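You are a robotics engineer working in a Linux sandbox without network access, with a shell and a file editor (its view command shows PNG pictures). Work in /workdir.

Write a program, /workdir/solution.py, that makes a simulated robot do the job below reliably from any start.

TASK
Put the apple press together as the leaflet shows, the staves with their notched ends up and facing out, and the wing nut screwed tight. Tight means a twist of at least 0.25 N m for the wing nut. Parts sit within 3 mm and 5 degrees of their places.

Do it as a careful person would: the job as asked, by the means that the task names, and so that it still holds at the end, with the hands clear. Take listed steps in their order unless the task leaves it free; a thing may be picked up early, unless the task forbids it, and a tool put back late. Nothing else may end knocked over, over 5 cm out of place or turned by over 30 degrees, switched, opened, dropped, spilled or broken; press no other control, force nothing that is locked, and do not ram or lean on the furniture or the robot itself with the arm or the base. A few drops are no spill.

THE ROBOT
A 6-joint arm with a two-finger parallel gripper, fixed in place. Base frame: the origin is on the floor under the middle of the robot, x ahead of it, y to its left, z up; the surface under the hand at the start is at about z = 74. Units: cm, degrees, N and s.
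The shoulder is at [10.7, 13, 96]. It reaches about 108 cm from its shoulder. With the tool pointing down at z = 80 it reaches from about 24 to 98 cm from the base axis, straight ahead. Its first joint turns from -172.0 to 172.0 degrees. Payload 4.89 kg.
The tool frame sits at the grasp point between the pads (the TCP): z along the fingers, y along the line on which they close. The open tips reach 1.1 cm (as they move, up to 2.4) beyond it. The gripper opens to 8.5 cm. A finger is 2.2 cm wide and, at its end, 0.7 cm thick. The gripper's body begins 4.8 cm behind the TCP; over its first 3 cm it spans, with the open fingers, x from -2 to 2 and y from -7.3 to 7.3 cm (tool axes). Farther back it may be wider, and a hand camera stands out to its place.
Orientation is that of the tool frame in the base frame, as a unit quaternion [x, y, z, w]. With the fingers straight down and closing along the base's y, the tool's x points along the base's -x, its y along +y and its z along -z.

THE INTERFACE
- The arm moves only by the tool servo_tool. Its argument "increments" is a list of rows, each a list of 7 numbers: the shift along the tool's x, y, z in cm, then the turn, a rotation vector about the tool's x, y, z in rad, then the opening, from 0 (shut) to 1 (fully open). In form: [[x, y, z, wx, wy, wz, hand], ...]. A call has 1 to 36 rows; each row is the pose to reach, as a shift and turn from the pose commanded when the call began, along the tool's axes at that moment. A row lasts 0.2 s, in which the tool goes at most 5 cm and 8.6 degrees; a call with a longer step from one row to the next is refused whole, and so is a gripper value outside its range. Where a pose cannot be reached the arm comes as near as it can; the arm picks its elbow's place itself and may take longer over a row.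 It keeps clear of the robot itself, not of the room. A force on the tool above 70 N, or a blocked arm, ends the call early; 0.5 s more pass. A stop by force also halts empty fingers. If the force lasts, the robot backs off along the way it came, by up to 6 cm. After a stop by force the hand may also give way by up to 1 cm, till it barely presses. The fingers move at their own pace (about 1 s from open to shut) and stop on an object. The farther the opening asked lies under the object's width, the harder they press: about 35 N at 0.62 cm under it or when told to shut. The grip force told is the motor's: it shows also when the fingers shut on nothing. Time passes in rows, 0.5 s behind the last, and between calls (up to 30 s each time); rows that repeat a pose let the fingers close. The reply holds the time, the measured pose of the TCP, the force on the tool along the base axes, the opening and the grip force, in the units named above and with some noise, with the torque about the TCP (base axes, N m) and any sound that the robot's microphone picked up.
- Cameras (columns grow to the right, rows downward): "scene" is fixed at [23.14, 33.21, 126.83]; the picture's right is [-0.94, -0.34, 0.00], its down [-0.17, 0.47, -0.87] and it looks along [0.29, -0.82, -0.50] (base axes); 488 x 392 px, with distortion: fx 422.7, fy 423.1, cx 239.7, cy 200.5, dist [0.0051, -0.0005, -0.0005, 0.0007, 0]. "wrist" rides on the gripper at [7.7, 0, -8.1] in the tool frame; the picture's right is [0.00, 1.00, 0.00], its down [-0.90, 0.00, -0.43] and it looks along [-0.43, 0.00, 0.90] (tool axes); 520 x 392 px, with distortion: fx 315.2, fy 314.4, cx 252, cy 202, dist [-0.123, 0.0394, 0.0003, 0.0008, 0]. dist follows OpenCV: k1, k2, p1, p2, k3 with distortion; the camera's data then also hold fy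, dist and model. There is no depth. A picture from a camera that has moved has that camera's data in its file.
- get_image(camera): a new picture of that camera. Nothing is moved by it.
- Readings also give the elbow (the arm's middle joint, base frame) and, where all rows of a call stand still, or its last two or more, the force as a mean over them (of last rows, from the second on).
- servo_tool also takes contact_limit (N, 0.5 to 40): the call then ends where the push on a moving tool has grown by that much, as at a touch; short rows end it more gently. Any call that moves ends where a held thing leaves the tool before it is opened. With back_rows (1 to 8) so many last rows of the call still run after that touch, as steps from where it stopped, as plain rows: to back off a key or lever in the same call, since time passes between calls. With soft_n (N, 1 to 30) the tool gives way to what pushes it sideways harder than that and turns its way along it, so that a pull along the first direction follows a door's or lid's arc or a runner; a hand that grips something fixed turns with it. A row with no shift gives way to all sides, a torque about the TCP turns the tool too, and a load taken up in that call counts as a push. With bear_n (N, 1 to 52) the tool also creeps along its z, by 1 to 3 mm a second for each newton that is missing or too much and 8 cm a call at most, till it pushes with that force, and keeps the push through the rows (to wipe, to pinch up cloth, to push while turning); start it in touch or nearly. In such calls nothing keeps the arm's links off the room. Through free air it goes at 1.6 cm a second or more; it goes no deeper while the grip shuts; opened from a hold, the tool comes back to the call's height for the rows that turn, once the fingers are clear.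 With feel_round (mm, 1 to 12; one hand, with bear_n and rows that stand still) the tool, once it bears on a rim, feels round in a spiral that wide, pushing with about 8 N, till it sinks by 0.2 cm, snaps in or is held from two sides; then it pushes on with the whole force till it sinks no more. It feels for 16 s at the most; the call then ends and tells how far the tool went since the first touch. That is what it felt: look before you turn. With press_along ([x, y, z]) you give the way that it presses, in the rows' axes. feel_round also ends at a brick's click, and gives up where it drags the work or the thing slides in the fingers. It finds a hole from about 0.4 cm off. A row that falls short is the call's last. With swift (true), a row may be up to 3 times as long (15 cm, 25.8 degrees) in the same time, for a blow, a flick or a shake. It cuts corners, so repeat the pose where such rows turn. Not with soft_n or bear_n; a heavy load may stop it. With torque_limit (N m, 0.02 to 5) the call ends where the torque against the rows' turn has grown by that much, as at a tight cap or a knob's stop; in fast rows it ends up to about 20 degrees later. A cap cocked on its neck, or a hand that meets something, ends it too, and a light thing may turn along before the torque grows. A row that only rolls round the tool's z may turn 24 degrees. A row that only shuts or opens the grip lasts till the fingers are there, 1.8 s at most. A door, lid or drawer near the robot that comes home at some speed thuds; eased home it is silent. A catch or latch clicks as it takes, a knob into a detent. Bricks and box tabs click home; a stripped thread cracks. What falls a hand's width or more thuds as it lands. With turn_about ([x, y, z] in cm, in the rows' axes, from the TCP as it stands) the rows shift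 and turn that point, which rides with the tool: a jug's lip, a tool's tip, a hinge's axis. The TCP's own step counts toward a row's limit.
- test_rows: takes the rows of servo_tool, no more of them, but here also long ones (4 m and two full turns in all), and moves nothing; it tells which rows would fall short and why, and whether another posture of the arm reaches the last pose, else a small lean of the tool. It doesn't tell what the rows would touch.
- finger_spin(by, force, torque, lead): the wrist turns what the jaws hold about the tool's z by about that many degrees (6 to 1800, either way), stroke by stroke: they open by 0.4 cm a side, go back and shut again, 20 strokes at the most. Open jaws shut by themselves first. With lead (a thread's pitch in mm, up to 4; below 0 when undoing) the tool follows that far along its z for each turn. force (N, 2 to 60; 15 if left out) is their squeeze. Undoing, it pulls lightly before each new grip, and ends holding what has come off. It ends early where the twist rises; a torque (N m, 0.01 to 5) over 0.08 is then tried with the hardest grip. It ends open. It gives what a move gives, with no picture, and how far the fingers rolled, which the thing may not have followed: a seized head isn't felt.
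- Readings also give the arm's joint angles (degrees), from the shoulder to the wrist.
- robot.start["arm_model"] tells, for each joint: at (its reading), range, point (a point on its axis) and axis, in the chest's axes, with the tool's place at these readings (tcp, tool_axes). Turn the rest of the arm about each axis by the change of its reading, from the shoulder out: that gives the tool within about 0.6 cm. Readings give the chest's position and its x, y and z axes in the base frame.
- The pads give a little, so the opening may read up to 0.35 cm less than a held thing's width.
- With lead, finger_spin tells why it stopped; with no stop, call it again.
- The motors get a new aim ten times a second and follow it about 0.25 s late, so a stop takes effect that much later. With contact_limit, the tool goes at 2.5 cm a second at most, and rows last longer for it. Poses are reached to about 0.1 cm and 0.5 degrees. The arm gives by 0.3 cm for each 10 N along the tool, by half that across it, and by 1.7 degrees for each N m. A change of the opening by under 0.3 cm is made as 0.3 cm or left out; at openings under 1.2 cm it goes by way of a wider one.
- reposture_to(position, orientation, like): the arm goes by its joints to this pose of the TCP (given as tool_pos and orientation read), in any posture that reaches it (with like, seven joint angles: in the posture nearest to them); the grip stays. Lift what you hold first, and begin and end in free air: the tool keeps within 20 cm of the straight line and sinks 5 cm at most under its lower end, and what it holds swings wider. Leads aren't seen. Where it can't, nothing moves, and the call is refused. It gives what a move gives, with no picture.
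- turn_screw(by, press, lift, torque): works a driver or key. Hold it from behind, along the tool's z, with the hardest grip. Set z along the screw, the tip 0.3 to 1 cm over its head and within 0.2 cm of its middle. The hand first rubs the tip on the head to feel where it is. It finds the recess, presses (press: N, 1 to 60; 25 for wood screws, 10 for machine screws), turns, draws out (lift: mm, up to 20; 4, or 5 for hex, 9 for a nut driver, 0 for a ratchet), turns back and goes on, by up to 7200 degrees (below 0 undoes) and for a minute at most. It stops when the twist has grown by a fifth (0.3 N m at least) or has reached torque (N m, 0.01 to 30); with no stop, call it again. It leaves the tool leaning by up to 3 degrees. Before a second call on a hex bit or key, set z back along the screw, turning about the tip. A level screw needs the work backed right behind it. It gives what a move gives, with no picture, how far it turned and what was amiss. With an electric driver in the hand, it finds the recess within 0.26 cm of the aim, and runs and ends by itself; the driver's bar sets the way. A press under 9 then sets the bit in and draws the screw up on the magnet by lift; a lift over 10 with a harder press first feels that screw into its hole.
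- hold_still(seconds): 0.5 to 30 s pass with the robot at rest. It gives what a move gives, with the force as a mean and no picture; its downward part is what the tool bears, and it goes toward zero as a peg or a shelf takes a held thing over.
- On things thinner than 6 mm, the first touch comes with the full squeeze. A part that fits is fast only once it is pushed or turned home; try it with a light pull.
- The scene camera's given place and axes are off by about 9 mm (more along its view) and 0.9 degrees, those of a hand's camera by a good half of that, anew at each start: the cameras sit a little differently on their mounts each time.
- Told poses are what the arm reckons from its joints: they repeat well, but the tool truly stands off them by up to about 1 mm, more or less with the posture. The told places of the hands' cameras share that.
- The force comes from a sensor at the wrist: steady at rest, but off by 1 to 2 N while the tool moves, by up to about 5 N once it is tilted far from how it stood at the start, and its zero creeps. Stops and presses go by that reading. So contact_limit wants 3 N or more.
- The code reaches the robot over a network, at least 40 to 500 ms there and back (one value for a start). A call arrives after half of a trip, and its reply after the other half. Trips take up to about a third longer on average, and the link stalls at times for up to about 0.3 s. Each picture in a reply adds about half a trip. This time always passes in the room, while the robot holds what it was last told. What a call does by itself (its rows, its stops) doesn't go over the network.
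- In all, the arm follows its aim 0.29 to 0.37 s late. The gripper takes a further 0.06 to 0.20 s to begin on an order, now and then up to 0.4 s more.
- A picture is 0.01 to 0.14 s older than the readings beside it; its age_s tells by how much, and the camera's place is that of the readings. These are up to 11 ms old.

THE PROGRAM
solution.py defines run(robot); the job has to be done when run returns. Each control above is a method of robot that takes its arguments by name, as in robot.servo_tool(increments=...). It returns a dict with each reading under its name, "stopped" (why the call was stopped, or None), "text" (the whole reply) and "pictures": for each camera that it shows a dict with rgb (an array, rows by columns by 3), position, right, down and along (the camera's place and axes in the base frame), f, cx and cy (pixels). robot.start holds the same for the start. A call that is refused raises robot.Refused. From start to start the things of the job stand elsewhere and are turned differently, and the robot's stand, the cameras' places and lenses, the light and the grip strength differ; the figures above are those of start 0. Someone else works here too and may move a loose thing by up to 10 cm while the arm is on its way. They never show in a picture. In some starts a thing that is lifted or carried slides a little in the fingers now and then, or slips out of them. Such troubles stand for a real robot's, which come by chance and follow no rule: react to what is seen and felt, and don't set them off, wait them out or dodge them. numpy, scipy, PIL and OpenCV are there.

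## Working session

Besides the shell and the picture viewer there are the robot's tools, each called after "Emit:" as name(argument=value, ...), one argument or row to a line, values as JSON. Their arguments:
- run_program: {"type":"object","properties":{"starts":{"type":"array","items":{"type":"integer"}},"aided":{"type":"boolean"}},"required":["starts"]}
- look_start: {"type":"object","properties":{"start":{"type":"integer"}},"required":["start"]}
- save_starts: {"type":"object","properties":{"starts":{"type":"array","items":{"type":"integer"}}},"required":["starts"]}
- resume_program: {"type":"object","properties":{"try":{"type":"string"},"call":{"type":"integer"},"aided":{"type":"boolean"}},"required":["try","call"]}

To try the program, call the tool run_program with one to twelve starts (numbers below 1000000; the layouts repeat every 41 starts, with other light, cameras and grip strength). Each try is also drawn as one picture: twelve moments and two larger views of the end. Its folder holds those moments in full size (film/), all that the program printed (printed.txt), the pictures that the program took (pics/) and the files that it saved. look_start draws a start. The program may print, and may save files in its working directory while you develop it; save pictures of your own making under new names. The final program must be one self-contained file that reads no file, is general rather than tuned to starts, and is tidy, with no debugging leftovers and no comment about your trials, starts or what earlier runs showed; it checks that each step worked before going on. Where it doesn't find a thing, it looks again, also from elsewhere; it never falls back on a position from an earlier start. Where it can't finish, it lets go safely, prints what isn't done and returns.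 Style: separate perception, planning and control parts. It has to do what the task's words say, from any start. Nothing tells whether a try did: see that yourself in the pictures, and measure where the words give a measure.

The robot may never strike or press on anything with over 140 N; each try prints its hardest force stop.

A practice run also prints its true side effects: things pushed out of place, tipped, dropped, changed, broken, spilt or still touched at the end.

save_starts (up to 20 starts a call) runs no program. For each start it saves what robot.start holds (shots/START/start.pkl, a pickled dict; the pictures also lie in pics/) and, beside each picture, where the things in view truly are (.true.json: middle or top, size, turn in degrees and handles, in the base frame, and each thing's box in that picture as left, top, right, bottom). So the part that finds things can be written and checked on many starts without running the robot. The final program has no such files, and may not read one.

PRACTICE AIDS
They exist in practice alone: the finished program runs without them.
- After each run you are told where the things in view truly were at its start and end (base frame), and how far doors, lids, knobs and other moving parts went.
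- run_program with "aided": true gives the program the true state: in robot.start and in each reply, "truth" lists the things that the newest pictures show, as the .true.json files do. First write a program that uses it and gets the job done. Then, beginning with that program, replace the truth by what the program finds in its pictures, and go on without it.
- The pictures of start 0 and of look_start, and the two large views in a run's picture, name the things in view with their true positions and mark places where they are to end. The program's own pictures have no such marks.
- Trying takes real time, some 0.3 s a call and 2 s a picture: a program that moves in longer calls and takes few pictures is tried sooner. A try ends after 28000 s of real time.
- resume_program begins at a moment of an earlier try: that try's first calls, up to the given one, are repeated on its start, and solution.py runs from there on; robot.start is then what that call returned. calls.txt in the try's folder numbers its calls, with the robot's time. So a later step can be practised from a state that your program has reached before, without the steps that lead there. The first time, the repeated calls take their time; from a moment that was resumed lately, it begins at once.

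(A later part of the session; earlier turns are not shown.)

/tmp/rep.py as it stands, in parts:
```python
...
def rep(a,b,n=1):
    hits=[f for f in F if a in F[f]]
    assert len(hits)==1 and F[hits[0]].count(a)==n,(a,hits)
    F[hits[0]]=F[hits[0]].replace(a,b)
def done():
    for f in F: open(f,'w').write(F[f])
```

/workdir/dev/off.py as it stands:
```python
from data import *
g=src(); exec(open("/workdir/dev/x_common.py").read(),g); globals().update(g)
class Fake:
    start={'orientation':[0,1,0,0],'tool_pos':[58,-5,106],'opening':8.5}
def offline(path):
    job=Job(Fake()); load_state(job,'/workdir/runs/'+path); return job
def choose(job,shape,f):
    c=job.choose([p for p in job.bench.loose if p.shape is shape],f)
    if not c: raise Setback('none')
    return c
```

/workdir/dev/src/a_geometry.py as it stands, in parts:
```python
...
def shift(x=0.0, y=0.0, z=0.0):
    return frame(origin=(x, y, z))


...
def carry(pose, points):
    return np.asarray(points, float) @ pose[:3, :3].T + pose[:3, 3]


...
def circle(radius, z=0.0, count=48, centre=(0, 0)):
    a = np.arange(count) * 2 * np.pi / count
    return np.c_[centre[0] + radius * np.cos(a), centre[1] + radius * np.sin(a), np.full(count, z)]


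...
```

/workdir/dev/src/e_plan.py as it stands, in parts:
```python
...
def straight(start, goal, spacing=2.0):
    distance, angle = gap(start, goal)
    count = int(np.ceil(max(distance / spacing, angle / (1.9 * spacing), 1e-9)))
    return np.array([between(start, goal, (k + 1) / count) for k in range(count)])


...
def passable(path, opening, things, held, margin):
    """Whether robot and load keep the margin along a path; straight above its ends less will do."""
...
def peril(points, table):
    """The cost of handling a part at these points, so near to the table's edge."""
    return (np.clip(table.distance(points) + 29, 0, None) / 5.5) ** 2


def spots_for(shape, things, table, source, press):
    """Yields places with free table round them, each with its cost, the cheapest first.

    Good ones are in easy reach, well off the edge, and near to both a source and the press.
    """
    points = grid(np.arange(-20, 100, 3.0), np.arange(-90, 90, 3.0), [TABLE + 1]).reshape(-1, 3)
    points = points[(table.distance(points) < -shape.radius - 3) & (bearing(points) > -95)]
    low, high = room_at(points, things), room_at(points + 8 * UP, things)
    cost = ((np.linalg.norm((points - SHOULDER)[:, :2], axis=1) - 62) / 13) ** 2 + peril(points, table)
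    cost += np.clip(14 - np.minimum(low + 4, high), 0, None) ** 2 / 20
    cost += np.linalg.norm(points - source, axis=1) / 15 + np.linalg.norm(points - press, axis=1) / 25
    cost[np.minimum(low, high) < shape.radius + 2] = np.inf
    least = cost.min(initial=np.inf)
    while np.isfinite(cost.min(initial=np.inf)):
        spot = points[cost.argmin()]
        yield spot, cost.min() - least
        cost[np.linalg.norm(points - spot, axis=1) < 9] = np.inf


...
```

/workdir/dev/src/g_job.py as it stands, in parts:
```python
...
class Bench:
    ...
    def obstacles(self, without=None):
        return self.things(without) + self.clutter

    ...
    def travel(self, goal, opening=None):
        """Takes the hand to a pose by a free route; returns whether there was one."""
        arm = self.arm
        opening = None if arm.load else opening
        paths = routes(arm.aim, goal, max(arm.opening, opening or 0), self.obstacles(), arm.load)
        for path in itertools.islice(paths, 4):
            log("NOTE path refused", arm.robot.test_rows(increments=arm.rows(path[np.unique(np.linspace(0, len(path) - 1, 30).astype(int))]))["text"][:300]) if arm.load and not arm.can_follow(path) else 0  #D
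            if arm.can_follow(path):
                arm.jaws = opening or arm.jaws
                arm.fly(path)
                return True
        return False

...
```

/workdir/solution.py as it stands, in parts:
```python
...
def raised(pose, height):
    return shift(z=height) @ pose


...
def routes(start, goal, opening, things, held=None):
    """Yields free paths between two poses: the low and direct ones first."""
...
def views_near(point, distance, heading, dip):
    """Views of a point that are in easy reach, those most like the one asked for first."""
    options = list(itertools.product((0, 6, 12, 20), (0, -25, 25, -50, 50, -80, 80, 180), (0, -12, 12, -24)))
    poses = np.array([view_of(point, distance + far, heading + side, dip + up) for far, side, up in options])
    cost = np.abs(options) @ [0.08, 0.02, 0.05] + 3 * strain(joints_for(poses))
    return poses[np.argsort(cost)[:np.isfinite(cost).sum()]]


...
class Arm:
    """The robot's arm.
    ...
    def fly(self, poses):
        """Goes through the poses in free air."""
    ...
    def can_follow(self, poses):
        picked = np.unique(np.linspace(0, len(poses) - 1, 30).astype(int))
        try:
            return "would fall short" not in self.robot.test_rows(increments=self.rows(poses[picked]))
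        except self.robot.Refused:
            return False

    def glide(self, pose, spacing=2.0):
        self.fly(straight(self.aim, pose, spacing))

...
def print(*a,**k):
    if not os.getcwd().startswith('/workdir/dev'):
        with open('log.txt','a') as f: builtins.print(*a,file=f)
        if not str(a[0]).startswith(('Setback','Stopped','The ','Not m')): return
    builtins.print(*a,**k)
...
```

```bash
cd /workdir; cat dev/src/f_arm.py; cat dev/t32.py; cat runs/044_start57/log.txt | tail -80
```

```text
# =============================================================================
# Control: moving the arm and working the gripper
# =============================================================================


class Setback(Exception):
    """A step did not come off and may be tried again; where is the point about which to look first."""

    def __init__(self, reason, where=None):
        super().__init__(reason)
        self.where = where


class Lost(Setback):
    """The part whose turn it is has not been seen anywhere."""


class Arm:
    """The robot's arm.

    All rows count from the pose last commanded, which is not told; aim is the estimate of it.
    After a touch it is known only roughly, and each move through free air then improves it.
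    """

    def __init__(self, robot):
        self.robot, self.reading, self.eye = robot, robot.start, Eye()
        self.aim, self.jaws, self.samples, self.load = self.pose, WIDEST, 1, None

    @property
    def pose(self):
        return frame(Rotation.from_quat(self.reading["orientation"]).as_matrix(), self.reading["tool_pos"])

    @property
    def opening(self):
        return self.reading["opening"]

    def rows(self, poses):
        """The poses as rows of the servo; turns run on smoothly past half a circle."""
        rows, last = [], np.zeros(3)
        for pose in poses:
            twist = to_twist(inverse(self.aim) @ pose)
            other_way = twist[3:] * (1 - 2 * np.pi / max(np.linalg.norm(twist[3:]), 1e-9))
            last = min(twist[3:], other_way, key=lambda turning: np.linalg.norm(turning - last))
            rows.append([*map(float, twist[:3]), *map(float, last), self.jaws / WIDEST])
        return rows

    def follow(self, poses, **options):
        """Goes through the poses; returns why it was stopped, if it was."""
        for first in range(0, len(poses), 20):
            batch = poses[first:first + 20]
            try:
                self.reading = self.robot.servo_tool(increments=self.rows(batch), **options)
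            except self.robot.Refused as refusal:
                raise Setback(f"a move was refused: {refusal}") from refusal
            stopped, self.aim = self.reading["stopped"], batch[-1]
            if stopped or "bear_n" in options or "soft_n" in options:
                self.aim, self.samples = self.pose, 0
            self.mind_load()
            if stopped:
                return stopped
        return None

    def mind_load(self):
        if self.load and self.opening < 0.4 * self.load.width:
            load, self.load = self.load, None
            raise Setback(f"the {load.shape.name} slipped out of the fingers", carry(self.pose, load.middle))

    def fly(self, poses):
        """Goes through the poses in free air."""
        stopped = self.follow(poses)
        if stopped or gap(self.pose, poses[-1])[0] > 1.5:
            self.aim, self.samples = self.pose, 0
            self.rest()
            raise Setback(stopped or "the arm fell short of its way", self.pose[:3, 3])
        self.samples = min(self.samples + 1, 6)
        self.aim = between(self.aim, self.pose, 1 / self.samples)

    def can_follow(self, poses):
        picked = np.unique(np.linspace(0, len(poses) - 1, 30).astype(int))
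        try:
            return "would fall short" not in self.robot.test_rows(increments=self.rows(poses[picked]))
        except self.robot.Refused:
            return False

    def glide(self, pose, spacing=2.0):
        self.fly(straight(self.aim, pose, spacing))

    def feel_toward(self, pose, spacing, limit, **options):
        """Moves toward a pose until the push has grown by the limit; returns whether it was stopped."""
        return bool(self.follow(straight(self.aim, pose, spacing), contact_limit=limit, **options))

    def line_up(self, pose, point):
        """Goes to a pose, with a point that rides on the tool exactly over its place."""
        self.glide(pose, 0.5)
        for _ in range(3):
            error = carry(self.pose, point) - carry(pose, point)
            if np.hypot(*error[:2]) < 0.04:
                break
            self.aim = shift(*error) @ pose
            self.follow([pose])

    def roll(self, degrees, **options):
        """Turns about the tool's own axis."""
        angles = np.linspace(0, degrees, int(abs(degrees) / 20) + 2)[1:]
        return self.follow([self.aim @ turn("z", angle) for angle in angles], **options)

    def set_jaws(self, opening):
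        self.jaws = float(np.clip(opening, 0, WIDEST))
        return self.follow([self.aim] * 2)

    def rest(self):
        self.reading = self.robot.hold_still(seconds=1.0)
        self.mind_load()

    def picture(self):
        Picture.time = self.reading["t"]  #D
        return Picture(self.robot.get_image(camera="wrist")["pictures"]["wrist"], self.eye, self.opening, self.load)
"""nut-only carry sim"""
import sys,time,glob,re,io,contextlib,collections
exec(open('off.py').read())
S={}
for f in sorted(glob.glob('/workdir/runs/0*/state_*.pkl')):
    if 23<=int(f.split('/')[3][:3])<35:
        d=pickle.load(open(f,'rb'))
        if len(d['mounted'])==13 and d['loose']: S[int(f.split('/')[3].split('start')[1])%41]=f[14:]
def sim(s):
    job=offline(S[s]); b=job.bench; out=[]; R=np.zeros(4); t0=time.time()
    for attempt in range(5):
        try:
            with contextlib.redirect_stdout(io.StringIO()) as f: part,move=choose(job,NUT,attempt<3)
        except Setback: out.append('INF'); break
        start=raised(part.pose,2.5)@move.hold; goal=raised(move.target,job.height_over(part.shape,move))@move.hold; held=Thing(part.shape,inverse(move.hold))
        P=next(routes(start,goal,move.grasp.width,b.obstacles(part),held))
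        M=np.array([carry(p@held.pose,part.shape.middle) for p in [start,*P]]); d=-b.table.distance(M); h=M[:,2]-TABLE
        over=np.linalg.norm((M-b.base.middle)[:,:2],axis=1)<11
        lam=np.where(over,16,9*np.sqrt(np.clip(h,6,None)/22)); r=np.where(d>0,.5*np.exp(-d/lam),1-.5*np.exp(d/lam)); ds=np.linalg.norm(np.diff(M,axis=0),axis=1)
        R+=[r.mean(),r[1:]@ds/50,ds.sum(),1]; out.append('c%.0f d%.0f h%.0f L%.0f%s;'%(move.cost,d[-1],h.max(),ds.sum(),'*'*int(over.any() and not move.final)))
        part.pose=move.target
        if move.final: break
    if len(sys.argv)>1: print(s,' '.join(out),'%.0fs'%(time.time()-t0),flush=True)
    return R
if __name__=='__main__':
    from multiprocessing import Pool
    print('mean risk, length risk, length, carries',np.mean(Pool(2).map(sim,sorted(S),1),0).round(3).tolist())
follower [78.24 33.68 78.55] cost 1.2 True lean 28
  confirm 0.91 [-0.01 -0.    0.    0.   -0.   -3.07]
  confirm 0.90 [-0.   -0.01  0.   -0.01 -0.    0.85]
   shut t 667.5  [-0.3, 1.9, -0.3] 2.99 
  held 0.91 0.68 0.76 [0. 0. 0. 0. 0. 0.]
  base [-0.01 -0.03 -0.09]
    support base 0.78 of 23
   down [ 0.01 -0.02 13.71  0.   -0.08  0.05] t 684.4  [-1.0, 1.0, -0.3] 2.96 
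   down [-0.   -0.02  0.58  0.   -0.08  0.05] t 691.6  [-0.5, 1.1, -0.1] 2.96 
   down [-0.03  0.03 -0.07  0.   -0.08  0.05] t 693.8 STOP [-1.0, 1.2, 1.8] 2.96 
   seat 0 short -0.07 err [0.04 0.02]
    support follower 0.97 of 87
STATE 327 t 697.2
block [32.41 51.26 75.17] cost 1.6 True lean 12
  confirm 0.79 [-0.05 -0.   -0.   -0.    0.   -0.14]
  confirm 0.93 [ 0.01  0.03  0.   -0.    0.    0.02]
   shut t 711.4  [-0.2, 0.9, 0.5] 4.21 
  held 0.16 0.33 0.29 [ 0.   -0.   -0.42  0.    0.    0.  ]
  base [-0.04 -0.02 -0.17]
    support base 0.87 of 198
   down [ 0.01 -0.04  4.48  0.01  0.    0.14] t 724.2  [0.4, 0.4, -0.6] 4.21 
   down [ 0.03 -0.04  0.62  0.01  0.    0.14] t 726.7  [-0.1, 0.8, -0.4] 4.21 
   down [ 0.01 -0.06  0.22  0.01  0.    0.14] t 728.4 STOP [0.4, 0.3, 0.1] 4.21 
   seat 0 short 0.22 err [-0.01  0.06]
    support block 0.59 of 156
STATE 347 t 732.0
collar [22.3  50.75 74.59] cost 2.6 True lean 0
  confirm 0.89 [-0.07  0.04  0.    0.   -0.   -1.  ]
  confirm 0.84 [-0.02 -0.01  0.   -0.   -0.   -0.37]
   shut t 752.9  [0.1, 0.9, 0.7] 3.8 
  held 0.76 0.68 0.65 [0. 0. 0. 0. 0. 0.]
  base [-0.03  0.   -0.11]
    support base 0.88 of 230
   down [ 0.06 -0.01  2.14 -0.09  0.05 -0.08] t 771.0  [0.0, 0.6, -0.7] 3.8 
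   down [ 0.05  0.    0.59 -0.09  0.05 -0.08] t 772.7  [0.5, 0.9, -0.9] 3.8 
   down [ 0.07  0.    0.04 -0.09  0.05 -0.08] t 774.8 STOP [0.1, 0.6, 0.6] 3.8 
   seat 0 short 0.04 err [-0.   -0.07]
    support collar 0.72 of 60
STATE 369 t 778.6
wing nut [ 7.18 59.33 75.16] cost 3.0 False lean 45
  confirm 0.92 [ 0.01  0.04  0.   -0.   -0.   -0.63]
  confirm 0.70 [-0.03  0.01  0.   -0.   -0.    0.34]
   shut t 800.9  [-2.4, 1.8, 1.7] 5.56 
Setback: the wing nut slipped out of the fingers
   at [ 6.26 59.58 91.58] t 804.7 stopped in row 4: the held thing left the tool; the commanded pose is now the measured one [-2.0, 2.1, 1.1] 1.17 
  hunt wing nut 1.22 [ 8.02 59.2  75.69] down [-0. -0.  1.]  0.96 0.89 0.17
  hunt wing nut 1.23 [ 8.01 59.21 75.69] down [-0. -0.  1.]  0.96 0.91 0.17
    support wing nut 0.99 of 283
  found wing nut off 0.14
wing nut [ 8.01 59.21 75.69] cost 0.0 True lean 0
    support wing nut 0.94 of 116
  confirm 1.00 [ 0.   -0.    0.   -0.    0.    0.02]
    support wing nut 0.96 of 138
  confirm 1.00 [0.   0.   0.   0.   0.   0.05]
   shut t 886.7  [-0.2, 0.5, 0.3] 5.56 
Setback: the wing nut slipped out of the fingers
   at [ 8.   59.2  94.14] t 890.7 stopped in row 4: the held thing left the tool; the commanded pose is now the measured one [-0.4, 1.0, -1.1] 2.08 
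Setback: the wing nut is nowhere to be seen
   at [ 63.71  27.3  113.71] t 1204.3  [-0.3, 1.4, 0.6] 8.53 
  base again [47.04 47.  ] -135.00736825777045
Setback: the wing nut is nowhere to be seen
   at [ 84.98   5.89 111.18] t 1613.4  [-0.1, 1.8, 1.1] 8.53 
  base again [47.05 47.  ] -135.01189433531763
Setback: the wing nut is nowhere to be seen
   at [ 85.     5.85 111.16] t 2020.5  [-0.5, 1.7, 2.1] 8.53 
Stopped: the wing nut could not be mounted
    support strainer 0.00 of 0
    support stave 0.57 of 72
    support stave 0.56 of 73
    support stave 0.49 of 120
    support stave 0.45 of 120
    support stave 0.95 of 68
    support stave 0.31 of 79
    support stave 0.39 of 104
    support stave 0.33 of 83
    support hoop 0.84 of 390
    support follower 0.91 of 46
    support block 0.74 of 171
    support collar 0.57 of 97
Not mounted: wing nut.
```

```bash
cd /workdir; ls runs/044_start57 | head -30; ls runs/044_start57/pics | wc -l; grep -n "" runs/044_start57/calls.txt | sed -n 375,410p | cut -c1-200; cat dev/t29.py; cat dev/x_common.py | head -120
```

```text
0072_base.jpg
0072_held.jpg
0094_left.jpg
0144_base.jpg
0144_held.jpg
0147_base.jpg
0160_left.jpg
0197_base.jpg
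0197_held.jpg
0200_base.jpg
0213_left.jpg
0252_base.jpg
0252_held.jpg
0255_base.jpg
0268_left.jpg
0309_base.jpg
0309_held.jpg
0312_base.jpg
0325_left.jpg
0361_base.jpg
0361_held.jpg
0366_base.jpg
0379_left.jpg
0405_base.jpg
0405_held.jpg
0409_base.jpg
0425_left.jpg
0453_base.jpg
0453_held.jpg
0456_base.jpg
470
375:375 795.6 s get_image
376:376 798.4 s servo_tool
377:377 800.9 s servo_tool
378:378 802.4 s servo_tool
379:379 802.8 s test_rows
380:380 803.1 s test_rows
381:381 804.7 s servo_tool
382:382 805.1 s test_rows
383:383 809.8 s servo_tool
384:384 810.2 s get_image
385:385 810.6 s test_rows
386:386 816.0 s servo_tool
387:387 817.5 s servo_tool
388:388 817.8 s get_image
389:389 818.2 s test_rows
390:390 822.0 s servo_tool
391:391 822.6 s get_image
392:392 823.0 s test_rows
393:393 823.4 s test_rows
394:394 823.8 s test_rows
395:395 824.1 s test_rows
396:396 824.5 s test_rows
397:397 824.9 s test_rows
398:398 825.3 s test_rows
399:399 825.6 s test_rows
400:400 826.0 s test_rows
401:401 826.4 s test_rows
402:402 826.7 s test_rows
403:403 827.1 s test_rows
404:404 827.4 s test_rows
405:405 827.8 s test_rows
406:406 828.2 s test_rows
407:407 828.5 s test_rows
408:408 828.8 s test_rows
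409:409 833.8 s servo_tool
410:410 835.5 s servo_tool
"""t29.py run... : top view of table hull, things, slip points"""
import sys,glob,pickle,re,numpy as np,cv2
exec('\n'.join(open(f).read() for f in sorted(glob.glob('/workdir/dev/src/*.py'))))
ims=[]
for d in sys.argv[1:]:
    d='/workdir/runs/'+d; st=sorted(glob.glob(d+'/state_*.pkl'),key=lambda s:int(re.findall(r'\d+',s)[-1])); S=pickle.load(open(st[0],'rb'))
    T=Solid(S['table']); im=np.full((640,480,3),255,np.uint8); px=lambda p:(int((p[0]+25)*2.6),int((125-p[1])*2.6))
    h=cv2.convexHull(np.array([px(p) for p in T.corners])); cv2.polylines(im,[h],True,(0,0,0))
    cv2.circle(im,px(S['base'][:2,3]),25,(0,0,255)); cv2.circle(im,px((0,0)),20,(200,0,0))
    for n,p in S['loose']+S['scenery']: cv2.putText(im,n[:2],px(p[:2,3]),0,.35,(0,100,0)); cv2.circle(im,px(p[:2,3]),2,(0,100,0))
    L=open((glob.glob(d+'/log.txt')+[d+'/printed.txt'])[0]).read().split('\n')
    for i,l in enumerate(L):
        if 'slipped' in l:
            q=np.array(re.search(r'at \[(.*?)\]',L[i+1])[1].split(),float); cv2.circle(im,px(q),4,(255,0,255),-1); print(d,l,q,'edge',T.distance(np.r_[q[:2],74]))
    ims.append(im)
cv2.imwrite('/workdir/v/top.png',np.hstack(ims))
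import pickle,time
np.set_printoptions(precision=2,suppress=True,linewidth=170)
import builtins,glob,os
def print(*a,**k):
    if not os.getcwd().startswith('/workdir/dev'):
        with open('log.txt','a') as f: builtins.print(*a,file=f)
        if not str(a[0]).startswith(('Setback','Stopped','The ','Not m')): return
    builtins.print(*a,**k)
log=print
def overlay(name,pic,things,held=(),others=(),k=2):
    E=[Edges(pic,t,2,others,False) for t in things]+[Edges(pic,t,2,others,True) for t in held]
    im=cv2.resize(pic.raw[:,:,::-1].copy(),None,fx=k,fy=k,interpolation=cv2.INTER_CUBIC)
    for e in E:
        if not len(e.points): continue
        for p,r,w in zip(pic.lens(carry(e.view(),e.points)),np.abs(e.misfit()),e.weight):
            cv2.circle(im,tuple(np.round(((p+.5)*k-.5)*8).astype(int).tolist()),8,(0,255,0) if r<1 and w>.5 else (255,0,255),-1,cv2.LINE_AA,3)
    cv2.imwrite(name+'.jpg',im)
def off(a,b):
    d=inverse(a)@b; t=to_twist(d); return np.r_[b[:3,3]-a[:3,3],np.degrees(a[:3,:3]@t[3:])]
def loc(a,b):
    t=to_twist(inverse(a)@b); return np.r_[t[:3],np.degrees(t[3:])]
def say(arm,tag):
    r=arm.reading; print('  ',tag,'t',r['t'],'STOP' if 'as much as was asked' in (r['stopped'] or '') else r['stopped'] or '',r['contact_force'],r['opening'],r.get('sound',''))
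SHAPES={s.name:s for s in (BASE,STAVE,STRAINER,HOOP,FOLLOWER,BLOCK,COLLAR,NUT,LEAFLET,HOLDER)}
class Counted:
    def __init__(s,robot): s.r,s.n,s.start,s.Refused=robot,0,robot.start,robot.Refused
    def __getattr__(s,k):
        def f(**a):
            s.n+=1
            if k=='servo_tool' and FUSE[0] is not None:
                rows=a['increments']
                if 'contact_limit' in a or rows[0][6]>0: FUSE[0]=None
                elif len(rows)<=FUSE[0]: FUSE[0]-=len(rows)
                else:
                    n=FUSE[0]; FUSE[0]=None; s.n+=1
                    rows=[list(r) for r in rows[:n+3]]; rows+=[list(rows[-1])]*(n+3-len(rows))
                    for r in rows[n:]: r[6]=min(1,(FUSE[1]+2.0)/8.5)
                    s.r.servo_tool(increments=rows)
                    r=dict(s.r.servo_tool(increments=[[0]*7]*3)); r['stopped']='SABOTAGE'; print('SABOTAGE',FUSE[2],np.array(r['tool_pos'])); return r
            r=getattr(s.r,k)(**a)
            if k=='get_image' and 'truth' in r: TRUTH.append(r['truth']); del TRUTH[:-4]
            return r
        return f
FUSE=[None,0,'']; TRUTH=[]
def true_near(thing):
    T=[t for L in TRUTH for t in L if thing.shape.name in str(t.get('name',''))and 'holder' not in t['name']]
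    c=[np.array(t.get('centre',t.get('middle'))) for t in T]
    return 'off %.2f'%min([np.linalg.norm(x-thing.middle) for x in c]+[99])
def save_state(job):
    b,a=job.bench,job.arm
    pack=lambda L:[(t.shape.name,t.pose) for t in L]
    pickle.dump(dict(base=b.base.pose,mounted=pack(b.mounted),loose=pack(b.loose),scenery=pack(b.scenery),mount=a.eye.mount,grey=a.eye.grey,aim=a.aim,jaws=a.jaws,n=a.robot.n,
        table=b.table.corners,clutter=b.clutter[0].shape.__dict__),open('state_%d.pkl'%a.robot.n,'wb'))
    print('STATE',a.robot.n,'t',a.reading['t'])
def load_state(job,path):
    d=pickle.load(open(path,'rb')); b,a=job.bench,job.arm
    un=lambda L:[Thing(SHAPES[n],p) for n,p in L]
    b.base=Thing(BASE,d['base']); b.mounted,b.loose,b.scenery=un(d['mounted']),un(d['loose']),un(d['scenery']); b.table=Solid(d['table'])
    a.eye.mount,a.eye.grey,a.aim,a.jaws=d['mount'],d['grey'],d['aim'],d['jaws']
    if hasattr(a.robot,'n'): a.robot.n=d['n']
    c=Clutter.__new__(Clutter); c.__dict__.update(d['clutter']); b.clutter=[Thing(c,np.eye(4))]
RESUME=None
def resume(job):
    a=job.arm
    if RESUME or a.reading['t']>30:
        path=RESUME or min(sorted(glob.glob('/workdir/runs/0[3-9]*/state_*.pkl')),key=lambda f:sum(gap(pickle.load(open(f,'rb'))['aim'],a.pose)*np.array([1,.1])).round(2))
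        print('resumed',path); load_state(job,path); job.robot.start=dict(job.robot.start,pictures={'scene':dict(position=[0,0,100],along=[1,0,-1])})
        if gap(a.aim,a.pose)[0]>.5: a.aim,a.samples,a.jaws=a.pose,0,0.0
        if 'lay' in RATE:
            shape=STEPS[len(job.bench.mounted)]; part=[p for p in job.bench.loose if p.shape is shape][0]; pl=job.planner(shape); roll=levelling(part)
            taking=pl.costs(part.pose@roll,part,True,2.5,pl.every); others=job.bench.obstacles(part)
            spots=list(itertools.islice(spots_for(shape,others,job.bench.table,part.middle,job.bench.base.middle),2))
            poses,there,_=pl.stops(spots,[turn(*RATE['lay'])],part,pl.every,np.zeros(len(pl.every)))
            job.take(part,turned(pl.cheapest(taking,poses,there,0,False),roll)); job.put_down(job.move)
KEPT=[0]
def keep(tag,shape,pictures,things,extra):
    KEPT[0]+=1
    P=[dict({k:v for k,v in p.__dict__.items() if k not in('maps','eye','load','raw')},png=cv2.imencode('.png',p.raw)[1],load=p.load and (p.load.shape.name,p.load.pose)) for p in pictures]
    if P: pickle.dump(dict(shape=shape.name,pictures=P,mount=pictures[0].eye.mount,grey=pictures[0].eye.grey,things=[(t.shape.name,t.pose) for t in things],extra=extra),open('%s_%04d_%d.pkl'%(tag,Picture.time,KEPT[0]),'wb'))
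def unkeep(path):
    d=pickle.load(open(path,'rb')); eye=Eye(); eye.mount,eye.grey=d['mount'],d['grey']; P=[]
    for q in d['pictures']:
        p=Picture.__new__(Picture); p.__dict__.update(q); p.eye,p.maps,p.raw=eye,{},cv2.imdecode(q['png'],1); p.time=0
        p.load=q['load'] and Thing(SHAPES[q['load'][0]],q['load'][1]); P.append(p)
    return SHAPES[d['shape']],P,[Thing(SHAPES[n],p) for n,p in d['things']],d['extra']
RATE={}
DROPS={}
def sabotage(job,when):
    a=job.arm; k=len(job.bench.mounted)
    if when!='lift' or not RATE or DROPS.get(k,0)>=RATE.get('most',1): return
    rng=np.random.default_rng([int(abs(a.robot.start['tool_pos'][0])*1000),int(a.reading['t']*10)])
    if rng.random()<RATE.get(a.load.shape.name,RATE['*']): FUSE[:]=int(rng.integers(*RATE['rows'])),a.load.width,a.load.shape.name; DROPS[k]=DROPS.get(k,0)+1
RATE={}
```

```bash
cd /workdir; grep -n "89[0-9]\.[0-9] s" runs/044_start57/calls.txt; ls runs/044_start57/pics | sed -n 150,215p | tr '\n' ' '; cd dev; python3 t29.py 044_start57 034_start46 034_start50; cat ../runs/044_start57/printed.txt; ls ../runs/044_start57/film; ls ../runs/044_start57 | grep -v -E "jpg|pkl"
```

```text
436:436 890.7 s servo_tool
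437:437 891.1 s test_rows
438:438 895.3 s servo_tool
439:439 895.6 s get_image
440:440 896.1 s test_rows
980:980 1890.0 s get_image
981:981 1890.5 s test_rows
982:982 1892.8 s servo_tool
983:983 1893.4 s get_image
984:984 1894.8 s test_rows
985:985 1898.3 s servo_tool
986:986 1898.7 s get_image
987:987 1899.2 s test_rows
206_wrist.png 215_wrist.json 215_wrist.png 219_wrist.json 219_wrist.png 221_wrist.json 221_wrist.png 228_wrist.json 228_wrist.png 230_wrist.json 230_wrist.png 241_wrist.json 241_wrist.png 245_wrist.json 245_wrist.png 247_wrist.json 247_wrist.png 255_wrist.json 255_wrist.png 257_wrist.json 257_wrist.png 267_wrist.json 267_wrist.png 270_wrist.json 270_wrist.png 272_wrist.json 272_wrist.png 281_wrist.json 281_wrist.png 283_wrist.json 283_wrist.png 296_wrist.json 296_wrist.png 300_wrist.json 300_wrist.png 302_wrist.json 302_wrist.png 310_wrist.json 310_wrist.png 314_wrist.json 314_wrist.png 317_wrist.json 317_wrist.png 322_wrist.json 322_wrist.png 327_wrist.json 327_wrist.png 329_wrist.json 329_wrist.png 339_wrist.json 339_wrist.png 349_wrist.json 349_wrist.png 352_wrist.json 352_wrist.png 354_wrist.json 354_wrist.png 363_wrist.json 363_wrist.png 374_wrist.json 374_wrist.png 377_wrist.json 377_wrist.png 380_wrist.json 380_wrist.png 388_wrist.json /workdir/runs/044_start57 Setback: the hoop slipped out of the fingers [55.79 21.45 79.28] edge -13.69415377
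/workdir/runs/044_start57 Setback: the wing nut slipped out of the fingers [ 6.26 59.58 91.58] edge -5.995611739999994
/workdir/runs/044_start57 Setback: the wing nut slipped out of the fingers [ 8.   59.2  94.14] edge -7.008366600000002
/workdir/runs/034_start46 Setback: the wing nut slipped out of the fingers [ 53.15 -32.86  87.6 ] edge -10.760682929999994
/workdir/runs/034_start50 Setback: the wing nut slipped out of the fingers [70.01 -2.89 97.81] edge -7.889418190000001
Setback: the hoop slipped out of the fingers
Setback: the wing nut slipped out of the fingers
Setback: the wing nut slipped out of the fingers
Setback: the wing nut is nowhere to be seen
Setback: the wing nut is nowhere to be seen
Setback: the wing nut is nowhere to be seen
Stopped: the wing nut could not be mounted
Traceback (most recent call last):
  File "solution.py", line 2269, in run
    stage()
    ~~~~~^^
  File "solution.py", line 2232, in assemble
    raise Setback(f"the {shape.name} could not be mounted")
<run_path>.Setback: the wing nut could not be mounted
Not mounted: wing nut.
00_0s.png
01_48s.png
02_112s.png
03_187s.png
04_298s.png
05_458s.png
06_744s.png
07_919s.png
08_1137s.png
09_1401s.png
10_1732s.png
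11_2039s.png
calls.txt
film
film.png
log.txt
pics
printed.txt
solution.py
```

View /workdir/v/top.png

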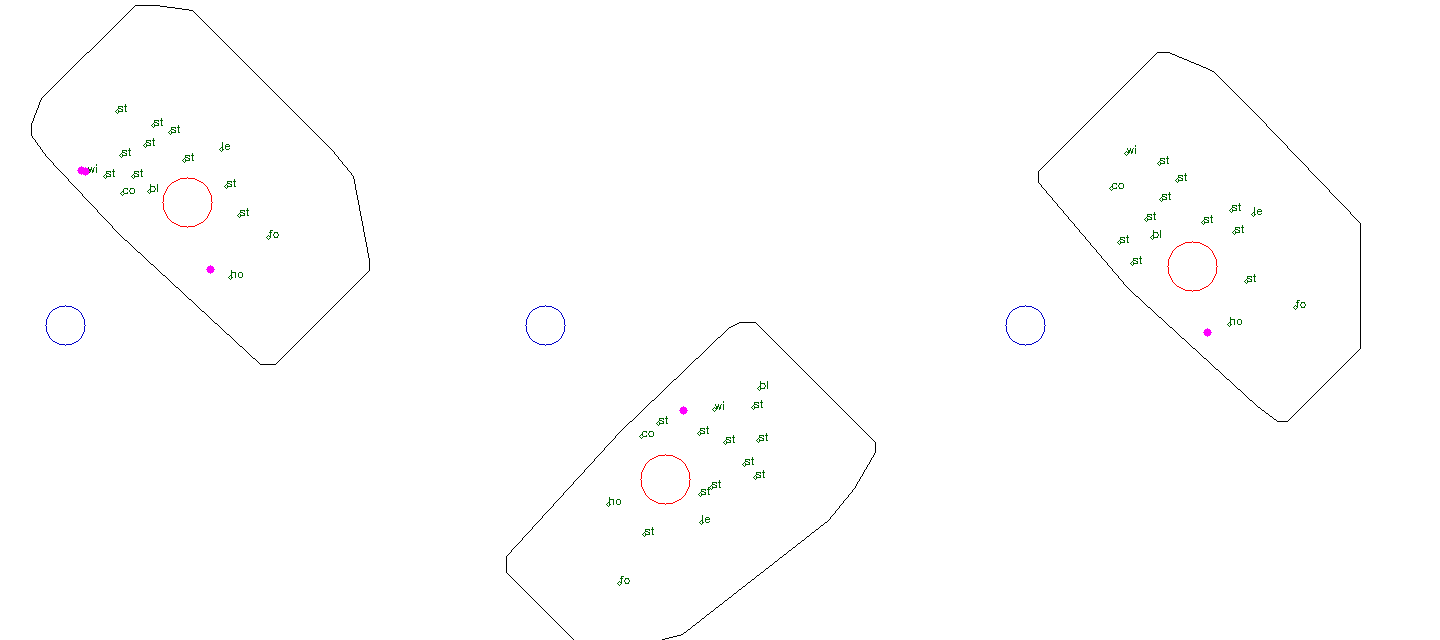

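```bash
cd /workdir; cp solution.py /tmp/sol_dev.py; python3 - <<'E'
import glob
src='\n\n\n'.join(open(f).read() for f in sorted(glob.glob('/workdir/dev/src/*.py')))
src=''.join(l for l in src.splitlines(True) if not l.rstrip().endswith('#D'))
src+='''

def run(robot):
    arm=Arm(robot)
    print(robot.start.get('text'))
    r=robot.hold_still(seconds=2.0); print(r['text'][-300:])
    def show(r):
        print([(t['name'],np.round(t.get('middle',t.get('centre',t.get('top'))),1).tolist()) for t in r.get('truth',[]) if 'nut' in t['name']])
    show(robot.get_image(camera='scene')); show(robot.get_image(camera='wrist'))
    arm.glide(raised(arm.aim,15))
    for point,dist,head,dip in [((8,55,74),40,80,85),((0,50,74),42,120,80),((15,45,74),42,60,85),((0,65,74),42,100,70),((15,35,40),75,230,75)]:
        for view in views_near(np.array(point,float),dist,head,dip)[:10]:
            p=next(routes(arm.aim,view,8.5,[]),None)
            if p is not None and view[2,3]>100 and arm.can_follow(p):
                arm.jaws=8.5; arm.fly(p); show(robot.get_image(camera='wrist')); break
'''
open('/workdir/solution.py','w').write(src)
E
```

```text
(no output)
```

Emit:
resume_program(
  try="044_start57",
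  call=436,
  aided=true,
)

```text
start 57: the program ran to its end; ended at 916 s after 19 calls; force stops 0; side effects: none; picture: runs/045_start57/film.png
truly, at the start (base frame, cm): press base middle [46.2, 46.2, 84.0], turned -45.0 degrees; oak stave middle [26.2, 57.2, 79.5], turned -78.0 degrees; oak stave middle [40.7, 73.9, 79.5], turned 117.0 degrees; oak stave middle [20.1, 82.2, 79.5], turned 82.0 degrees; oak stave middle [21.7, 65.1, 79.5], turned 143.0 degrees; oak stave middle [46.0, 63.4, 79.5], turned -162.0 degrees; oak stave middle [34.1, 76.8, 79.5], turned -24.0 degrees; oak stave middle [62.2, 53.2, 79.5], turned -40.0 degrees; oak stave middle [15.6, 57.2, 79.5], turned -140.0 degrees; steel strainer middle [66.9, 42.3, 75.2], turned 47.0 degrees; iron hoop middle [63.7, 18.2, 74.9], turned -22.0 degrees; beech follower middle [78.2, 33.7, 78.6], turned -166.0 degrees; pressing block middle [32.3, 51.3, 75.2], turned -134.0 degrees; brass collar middle [22.2, 50.8, 74.6], turned -122.0 degrees; wing nut middle [7.1, 59.4, 75.2], turned -109.0 degrees; stave holder middle [31.1, 69.3, 75.3], turned -45.0 degrees
truly, at the end (base frame, cm): press base middle [46.2, 46.2, 84.0], turned -45.0 degrees; oak stave middle [51.3, 42.7, 82.5], turned 45.0 degrees; oak stave middle [41.0, 47.0, 82.5], turned -90.0 degrees; oak stave middle [42.7, 42.7, 82.5], turned -45.0 degrees; oak stave middle [47.0, 40.9, 82.5], turned 0.0 degrees; oak stave middle [47.0, 53.1, 82.5], turned -180.0 degrees; oak stave middle [51.3, 51.3, 82.5], turned 135.0 degrees; oak stave middle [42.7, 51.3, 82.5], turned -134.0 degrees; iron hoop middle [47.1, 47.0, 86.5], turned 135.0 degrees; beech follower middle [47.0, 47.0, 84.0], turned -71.0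 degrees; pressing block middle [47.1, 47.1, 89.8], turned -45.0 degrees; brass collar middle [47.0, 47.0, 91.6], turned 69.0 degrees; wing nut middle [7.8, 16.1, 5.8], turned 25.0 degrees; stave holder middle [31.1, 69.3, 75.3], turned -45.0 degrees
t: 890.7
tool_pos: [7.99, 59.2, 94.12]
orientation: [0.2, 0.98, 0.001, 0.0]
contact_force: [-0.4, 1.0, -1.1]
wrist_torque: [-0.09, -0.05, -0.03]
opening: 2.08
grip_force: 0.9
joint angles: [75.0, 17.7, 0.0, 99.9, 117.7, 90.0, 98.1]
elbow: [8.69, 12.59, 136.5]
joints allow a turn about the tool's z of: [70.0, -270.0]
chest position: [-0.01, -0.0, 95.99]
chest axes: [[1.0, 0.0, 0.0], [0.0, 1.0, -0.0002], [0.0, 0.0002, 1.0]]
heard: thud
stopped in row 4: the held thing left the tool; the commanded pose is now the measured one
-0.1, 1.1, 0.0]
mean force: [-0.19, 0.85, -0.23]
wrist_torque: [-0.11, -0.02, -0.04]
opening: 0.0
grip_force: 19.3
joint angles: [75.0, 17.7, 0.0, 99.9, 117.5, 90.0, 98.1]
elbow: [8.71, 12.7, 136.5]
chest position: [-0.01, -0.02, 95.99]
chest axes: [[1.0, 0.0, 0.0], [0.0, 1.0, 0.0], [0.0, 0.0, 1.0]]
[]
[('wing nut', [7.8, 16.1, 5.8])]
[('wing nut', [7.8, 16.1, 5.8])]
[('wing nut', [7.8, 16.1, 5.8])]
[('wing nut', [7.8, 16.1, 5.8])]
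[]
[('wing nut', [7.8, 16.1, 5.8])]
```

```bash
cd /workdir; cp /tmp/sol_dev.py solution.py; cp -r dev/src dev/src_v4; cat /tmp/rep.py; cat dev/t30.py; cat dev/off.py; grep -n "def circle" -A6 dev/src/a_geometry.py; grep -n "def table_in" -A25 dev/src/d_find.py; grep -n "class Thing" -A22 dev/src/*.py
```

```text
import glob
F={f:open(f).read() for f in glob.glob('/workdir/dev/src/*.py')}
def rep(a,b,n=1):
    hits=[f for f in F if a in F[f]]
    assert len(hits)==1 and F[hits[0]].count(a)==n,(a,hits)
    F[hits[0]]=F[hits[0]].replace(a,b)
def done():
    for f in F: open(f,'w').write(F[f])
"""carry risk sim: t30.py [layouts]; per carry: least edge distance / top height / mean chance of the floor"""
import sys,time,glob,re,io,contextlib,collections
src=open('t25.py').read(); exec(src[src.index('import'):src.index('def sim')])
LAM={'wing nut':8,'stave':3.5,'follower':4,'collar':3,'strainer':3,'hoop':2,'block':1.5}
def sim(arg):
    s,path=arg
    job=offline(path); b=job.bench; out=[]; R=[]; t0=time.time()
    for shape in STEPS:
        job.shunned=[]
        for attempt in range(5):
            try:
                with contextlib.redirect_stdout(io.StringIO()) as f: part,move=choose(job,shape,attempt<3)
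            except Setback: out.append('INF(%s)'%shape.name); break
            start=raised(part.pose,2.5)@move.hold; goal=raised(move.target,job.height_over(part.shape,move))@move.hold; held=Thing(part.shape,inverse(move.hold))
            args=(start,goal,move.grasp.width,b.obstacles(part),held)
            P=next(routes(*args,b.table) if 'table' in routes.__code__.co_varnames[:routes.__code__.co_argcount] else routes(*args))
            M=np.array([carry(p@held.pose,part.shape.middle) for p in [start,*P]]); d=-b.table.distance(M); h=M[:,2]-TABLE
            lam=LAM[part.shape.name]*np.sqrt(np.clip(h,6,None)/22); r=np.where(d>0,.5*np.exp(-d/lam),1-.5*np.exp(d/lam)).mean()
            R.append((part.shape.name+('' if move.final else ' H'),r,len(P),move.cost))
            if part.shape is NUT or r>.06: out.append('%s%s c%.0f d%.0f-%.0f-%.0f h%.0f r%.0f%%;'%(part.shape.name[:3],'' if move.final else 'H',move.cost,d[0],d.min(),d[-1],h.max(),100*r))
            part.pose=move.target
            if move.final: b.loose.remove(part); b.mounted.append(part); break
        else: out.append('LOOP'); break
        if out and out[-1].startswith('INF'): break
    print(s,' '.join(out),'%.0fs'%(time.time()-t0),flush=True); return R
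if __name__=='__main__':
    from multiprocessing import Pool
    S=first_states(); L=[int(a) for a in sys.argv[1:]] or sorted(S)
    A=collections.defaultdict(list)
    for R in Pool(2).map(sim,[(s,S[s]) for s in L],1):
        for n,*v in R: A[n].append(v)
    for n,v in A.items(): v=np.array(v); print('%-12s n %3d risk/layout %.3f rows %.0f cost %.1f'%(n,len(v),v[:,0].sum()/len(L),v[:,1].mean(),v[:,2].mean()))
from data import *
g=src(); exec(open("/workdir/dev/x_common.py").read(),g); globals().update(g)
class Fake:
    start={'orientation':[0,1,0,0],'tool_pos':[58,-5,106],'opening':8.5}
def offline(path):
    job=Job(Fake()); load_state(job,'/workdir/runs/'+path); return job
def choose(job,shape,f):
    c=job.choose([p for p in job.bench.loose if p.shape is shape],f)
    if not c: raise Setback('none')
    return c
93:def circle(radius, z=0.0, count=48, centre=(0, 0)):
94-    a = np.arange(count) * 2 * np.pi / count
95-    return np.c_[centre[0] + radius * np.cos(a), centre[1] + radius * np.sin(a), np.full(count, z)]
96-
97-
98-def grid(*axes):
99-    return np.stack(np.meshgrid(*axes, indexing="ij"), -1)
319:def table_in(pictures):
320-    """The upright prism over the table's top."""
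321-    volume = Volume(pictures, *AREA, layers=np.ones(1), cell=2.0)
322-    bare = volume.votes(lambda picture: cv2.blur(picture.map("table"), (5, 5)))[0] > 0.6
323-    patches = ndimage.label(ndimage.binary_opening(bare, np.ones((3, 3))))[0]
324-    top = volume.points[patches == np.bincount(patches[patches > 0], minlength=2).argmax()]
325-    return Solid(np.r_[top - 50 * UP, top + 50 * UP])
326-
327-
328-class Clutter:
329-    """Whatever else stands on the table or behind it: the space that no picture shows as empty or as a known thing."""
330-
331-    def __init__(self, pictures, known, table):
332-        self.cell, heights = 2.0, np.arange(1.0, 40, 2.0)
333-        volume = Volume(pictures, *AREA, layers=heights, cell=self.cell)
334-
335-        def unexplained(picture):
336-            mask = picture.map("empty").copy()
337-            for thing in known:
338-                picture.paint(thing.shape, thing.pose, mask)
339-            return 1 - cv2.dilate(cv2.blur(mask, (3, 3)), np.ones((7, 7), np.uint8))
340-
341-        empty = volume.votes(lambda picture: cv2.blur(picture.map("empty"), (7, 7))) > 0.8
342-        foot = (volume.votes(unexplained)[0] > 0.6) & ~empty[0]
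343-        reach = np.linalg.norm(volume.points[..., :2], axis=2, keepdims=True).clip(1)
344-        nearer = volume.points * (1 - 12 * np.array([1, 1, 0]) / reach)
dev/src/a_geometry.py:234:class Thing:
dev/src/a_geometry.py-235-    """A shape at a pose; one that lies askew keeps the pictures that fix its pose, and its play in a fit."""
dev/src/a_geometry.py-236-
dev/src/a_geometry.py-237-    def __init__(self, shape, pose):
dev/src/a_geometry.py-238-        self.shape, self.pose, self.askew, self.play = shape, pose, [], None
dev/src/a_geometry.py-239-
dev/src/a_geometry.py-240-    @property
dev/src/a_geometry.py-241-    def middle(self):
dev/src/a_geometry.py-242-        return carry(self.pose, self.shape.middle)
dev/src/a_geometry.py-243-
```

```bash
cd /workdir/dev; python3 - <<'E'
exec(open('/tmp/rep.py').read())
rep('''def spots_for(shape, things, table, source, press):''','''def carries(start, goal, opening, things, held, table):
    """Yields free paths for a load; one that hangs near the table's edge is drawn inward before it is raised."""
    ways = np.concatenate([np.zeros((1, 3)), *(circle(radius, count=16) for radius in (6, 12, 18, 24))])
    here, there = carry(start, held.middle), carry(goal, held.middle)
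    ways = ways[np.linalg.norm(ways, axis=1) <= np.linalg.norm((there - here)[:2])]
    length = np.linalg.norm(ways, axis=1) + np.linalg.norm((here + ways - there)[:, :2], axis=1)
    cost = peril(here + ways, table) + length / 8
    for way, rise in itertools.product(ways[np.argsort(cost)[:min((cost < cost[0] - 2).sum(), 12)]], (0, 4)):
        top = raised(start, rise)
        leg = np.concatenate([straight(start, top, 4), straight(top, shift(*way) @ top, 3)])
        if passable(np.concatenate([start[None], leg]), opening, things, held, 2.0):
            for path in itertools.islice(routes(leg[-1], goal, opening, things, held), 2):
                yield np.concatenate([leg, path])
            break
    yield from routes(start, goal, opening, things, held)


def spots_for(shape, things, table, source, press):''')
rep('''        paths = routes(arm.aim, goal, max(arm.opening, opening or 0), self.obstacles(), arm.load)
        for path in itertools.islice(paths, 4):
''','''        task = arm.aim, goal, max(arm.opening, opening or 0), self.obstacles()
        for path in itertools.islice(carries(*task, arm.load, self.table) if arm.load else routes(*task), 5):
''')
done()
E
sed -i "s|P=next(routes(start,goal,move.grasp.width,b.obstacles(part),held))|t1=time.time(); P=next(carries(start,goal,move.grasp.width,b.obstacles(part),held,b.table) if NEW else routes(start,goal,move.grasp.width,b.obstacles(part),held)); t1=time.time()-t1|; s|out.append('c%.0f d%.0f h%.0f L%.0f%s;'%(move.cost,d\[-1\],h.max(),ds.sum(),|out.append('c%.0f d%.0f-%.0f h%.0f L%.0f r%.0f t%.1f%s;'%(move.cost,d[0],d[-1],h.max(),ds.sum(),100*r.mean(),t1,|; s|^S={}|S={}; import os; NEW=int(os.environ.get('NEW',1))|" t32.py; export OMP_NUM_THREADS=1; NEW=0 python3 t32.py v > /tmp/o0.txt; NEW=1 python3 t32.py v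 > /tmp/o1.txt; paste <(sort -n /tmp/o0.txt | cut -c1-90) <(sort -n /tmp/o1.txt| cut -c1-90) | column -t -s$'\t'
```

```text
bash: column: command not found
```

```bash
cd /workdir/dev; python3 - <<'E'
a=sorted(open('/tmp/o0.txt').read().splitlines());b=sorted(open('/tmp/o1.txt').read().splitlines())
for x,y in zip(a,b): print(x[:80].ljust(82),y[:85])
E
```

```text
0 c4 d21-31 h17 L57 r1 t0.0; c0 d31-17 h23 L62 r4 t0.0; 4s                         0 c4 d21-31 h17 L60 r0 t0.1; c0 d31-17 h23 L62 r4 t0.0; 5s
1 c4 d18-34 h12 L43 r1 t0.0; c0 d34-27 h27 L56 r6 t0.1; 3s                         1 c4 d18-34 h12 L45 r0 t0.0; c0 d34-27 h27 L56 r6 t0.1; 3s
10 c3 d15-26 h32 L124 r7 t0.1*; c0 d26-27 h23 L42 r4 t0.1; 4s                      10 c3 d15-26 h32 L127 r5 t0.1*; c0 d26-27 h23 L42 r4 t0.1; 4s
11 c3 d26-29 h8 L18 r0 t0.0; c0 d29-22 h27 L74 r6 t0.1; 4s                         11 c3 d26-29 h8 L18 r0 t0.0; c0 d29-22 h27 L74 r6 t0.1; 4s
12 c3 d20-22 h12 L26 r1 t0.0; c0 d22-27 h23 L63 r4 t0.1; 5s                        12 c3 d20-22 h12 L26 r1 t0.0; c0 d22-27 h23 L63 r4 t0.1; 5s
13 c3 d13-20 h17 L47 r4 t0.0; c0 d20-27 h23 L59 r4 t0.0; 5s                        13 c3 d13-20 h17 L52 r2 t0.1; c0 d20-27 h23 L63 r2 t0.1; 5s
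14 c3 d17-21 h8 L16 r1 t0.0; c0 d21-26 h23 L63 r4 t0.1; 4s                         14 c3 d17-21 h8 L16 r1 t0.0; c0 d21-26 h23 L63 r4 t0.1; 5s
15 c4 d39-32 h17 L49 r0 t0.0; c0 d32-27 h27 L64 r6 t0.1; 3s                        15 c4 d39-32 h17 L49 r0 t0.0; c0 d32-27 h27 L64 r6 t0.1; 4s
17 c3 d33-33 h8 L14 r0 t0.0; c0 d33-24 h23 L54 r4 t0.1; 3s                         17 c3 d33-33 h8 L14 r0 t0.0; c0 d33-24 h23 L54 r4 t0.1; 4s
18 c6 d35-33 h8 L15 r0 t0.0; c3 d33-33 h12 L23 r0 t0.1; c0 d33-27 h23 L52 r3 t0.   18 c6 d35-33 h8 L15 r0 t0.0; c3 d33-33 h12 L23 r0 t0.1; c0 d33-27 h23 L52 r3 t0.0; 24
2 c7 d9-32 h22 L82 r5 t0.1; c3 d32-32 h12 L30 r0 t0.0; c0 d32-27 h27 L63 r6 t0.1   2 c7 d9-32 h12 L60 r1 t0.0; c3 d32-32 h12 L30 r0 t0.0; c0 d32-27 h27 L63 r6 t0.1; 24s
20 c5 d21-29 h17 L60 r1 t0.0; c0 d29-26 h23 L59 r3 t0.0; 2s                        20 c5 d21-29 h17 L64 r1 t0.1; c0 d29-26 h23 L59 r3 t0.0; 3s
23 c6 d17-32 h8 L38 r1 t0.0; c3 d32-32 h8 L17 r0 t0.0; c0 d32-27 h27 L67 r6 t0.1   23 c6 d17-32 h8 L38 r0 t0.0; c3 d32-32 h8 L17 r0 t0.0; c0 d32-27 h27 L67 r6 t0.1; 24s
24 c6 d7-30 h8 L49 r3 t0.0; c3 d30-30 h12 L29 r0 t0.0; c0 d30-26 h27 L71 r5 t0.1   24 c6 d7-30 h12 L57 r2 t0.1; c3 d30-30 h12 L29 r0 t0.0; c0 d30-26 h27 L71 r5 t0.1; 26
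25 c3 d12-29 h13 L50 r3 t0.1; c0 d29-27 h27 L59 r6 t0.1; 3s                        25 c3 d12-29 h12 L52 r1 t0.1; c0 d29-27 h27 L59 r6 t0.1; 3s
26 c5 d9-23 h12 L40 r4 t0.0; c0 d23-25 h23 L65 r4 t0.1; 2s                         26 c5 d9-23 h12 L50 r1 t0.0; c0 d23-25 h23 L65 r4 t0.1; 2s
27 c5 d20-35 h12 L37 r1 t0.0; c0 d35-17 h27 L45 r8 t0.1; 2s                        27 c5 d20-35 h8 L30 r0 t0.0; c0 d35-17 h27 L45 r8 t0.1; 2s
28 c6 d13-34 h8 L50 r1 t0.0; c3 d34-34 h8 L9 r0 t0.0; c0 d34-14 h23 L36 r7 t0.0;   28 c6 d13-34 h12 L59 r1 t0.0; c3 d34-34 h8 L9 r0 t0.0; c0 d34-14 h23 L36 r7 t0.0; 19s
29 c3 d18-35 h17 L70 r1 t0.0; c0 d35-19 h23 L36 r6 t0.1; 4s                        29 c3 d18-35 h17 L73 r1 t0.1; c0 d35-19 h23 L36 r6 t0.1; 4s
3 c3 d38-37 h8 L21 r0 t0.0; c0 d37-13 h23 L42 r7 t0.0; 3s                          3 c3 d38-37 h8 L21 r0 t0.0; c0 d37-13 h23 L42 r7 t0.1; 3s
30 c5 d5-30 h27 L75 r15 t0.1*; c0 d30-9 h23 L39 r9 t0.0; 3s                        30 c5 d5-30 h17 L75 r2 t0.1; c0 d30-9 h23 L39 r9 t0.0; 3s
31 c3 d9-37 h26 L75 r7 t0.1; c0 d37-17 h27 L47 r9 t0.1; 4s                         31 c3 d9-37 h18 L69 r1 t0.1; c0 d37-17 h27 L47 r9 t0.2; 4s
32 c5 d11-32 h13 L57 r3 t0.1; c0 d32-27 h23 L50 r3 t0.0; 4s                        32 c5 d11-32 h12 L55 r1 t0.1; c0 d32-27 h23 L50 r3 t0.0; 4s
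33 c3 d17-33 h12 L57 r1 t0.1; c0 d33-12 h27 L49 r10 t0.1; 5s                       33 c3 d17-33 h12 L56 r1 t0.1; c0 d33-12 h27 L49 r10 t0.1; 5s
34 c8 d36-33 h4 L3 r0 t0.0; c3 d33-33 h8 L9 r0 t0.0; c0 d33-26 h23 L45 r4 t0.1;    34 c8 d36-33 h4 L3 r0 t0.0; c3 d33-33 h8 L9 r0 t0.0; c0 d33-26 h23 L45 r4 t0.1; 20s
35 c3 d7-26 h32 L104 r13 t0.1*; c0 d26-25 h23 L39 r5 t0.0; 3s                      35 c3 d7-26 h32 L110 r7 t0.1*; c0 d26-25 h23 L39 r5 t0.0; 3s
36 c3 d19-23 h8 L14 r1 t0.0; c0 d23-27 h23 L60 r4 t0.1; 3s                         36 c3 d19-23 h8 L14 r1 t0.0; c0 d23-27 h23 L60 r4 t0.1; 3s
37 c3 d12-28 h32 L124 r8 t0.1*; c0 d28-24 h23 L42 r4 t0.0; 3s                      37 c3 d12-28 h27 L120 r2 t0.1; c0 d28-24 h23 L42 r4 t0.0; 3s
38 c3 d10-22 h8 L21 r3 t0.0; c0 d22-27 h23 L58 r3 t0.0; 4s                         38 c3 d10-22 h8 L22 r1 t0.0; c0 d22-27 h23 L58 r3 t0.0; 4s
39 c5 d34-33 h48 L135 r26 t0.4; c0 d33-27 h23 L60 r4 t0.1; 4s                      39 c5 d34-33 h48 L135 r26 t0.4; c0 d33-27 h23 L60 r4 t0.1; 4s
4 c4 d18-29 h17 L59 r1 t0.0; c0 d29-22 h23 L57 r4 t0.0; 3s                         4 c4 d18-29 h17 L62 r1 t0.1; c0 d29-22 h23 L57 r4 t0.0; 3s
5 c4 d19-21 h12 L29 r1 t0.1; c0 d21-25 h23 L43 r5 t0.0; 3s                         5 c4 d19-21 h12 L29 r1 t0.1; c0 d21-25 h23 L43 r5 t0.0; 3s
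6 c3 d30-32 h12 L32 r0 t0.1; c0 d32-24 h23 L57 r4 t0.1; 3s                         6 c3 d30-32 h12 L32 r0 t0.1; c0 d32-24 h23 L57 r4 t0.1; 4s
7 c3 d22-29 h8 L16 r0 t0.0; c0 d29-27 h23 L54 r3 t0.0; 4s                          7 c3 d22-29 h8 L16 r0 t0.0; c0 d29-27 h23 L54 r3 t0.0; 4s
8 c7 d13-32 h22 L76 r4 t0.1; c3 d32-32 h12 L35 r0 t0.0; c0 d32-27 h27 L60 r6 t0.   8 c7 d13-32 h12 L55 r1 t0.1; c3 d32-32 h12 L35 r0 t0.0; c0 d32-27 h27 L60 r6 t0.1; 27
9 c3 d21-22 h12 L29 r1 t0.0; c0 d22-23 h27 L74 r6 t0.1; 4s                         9 c3 d21-22 h12 L29 r1 t0.0; c0 d22-23 h27 L74 r6 t0.1; 4s
mean risk, length risk, length, carries [0.086, 0.1, 109.151, 2.194]               mean risk, length risk, length, carries [0.07, 0.077, 109.169, 2.194]
```

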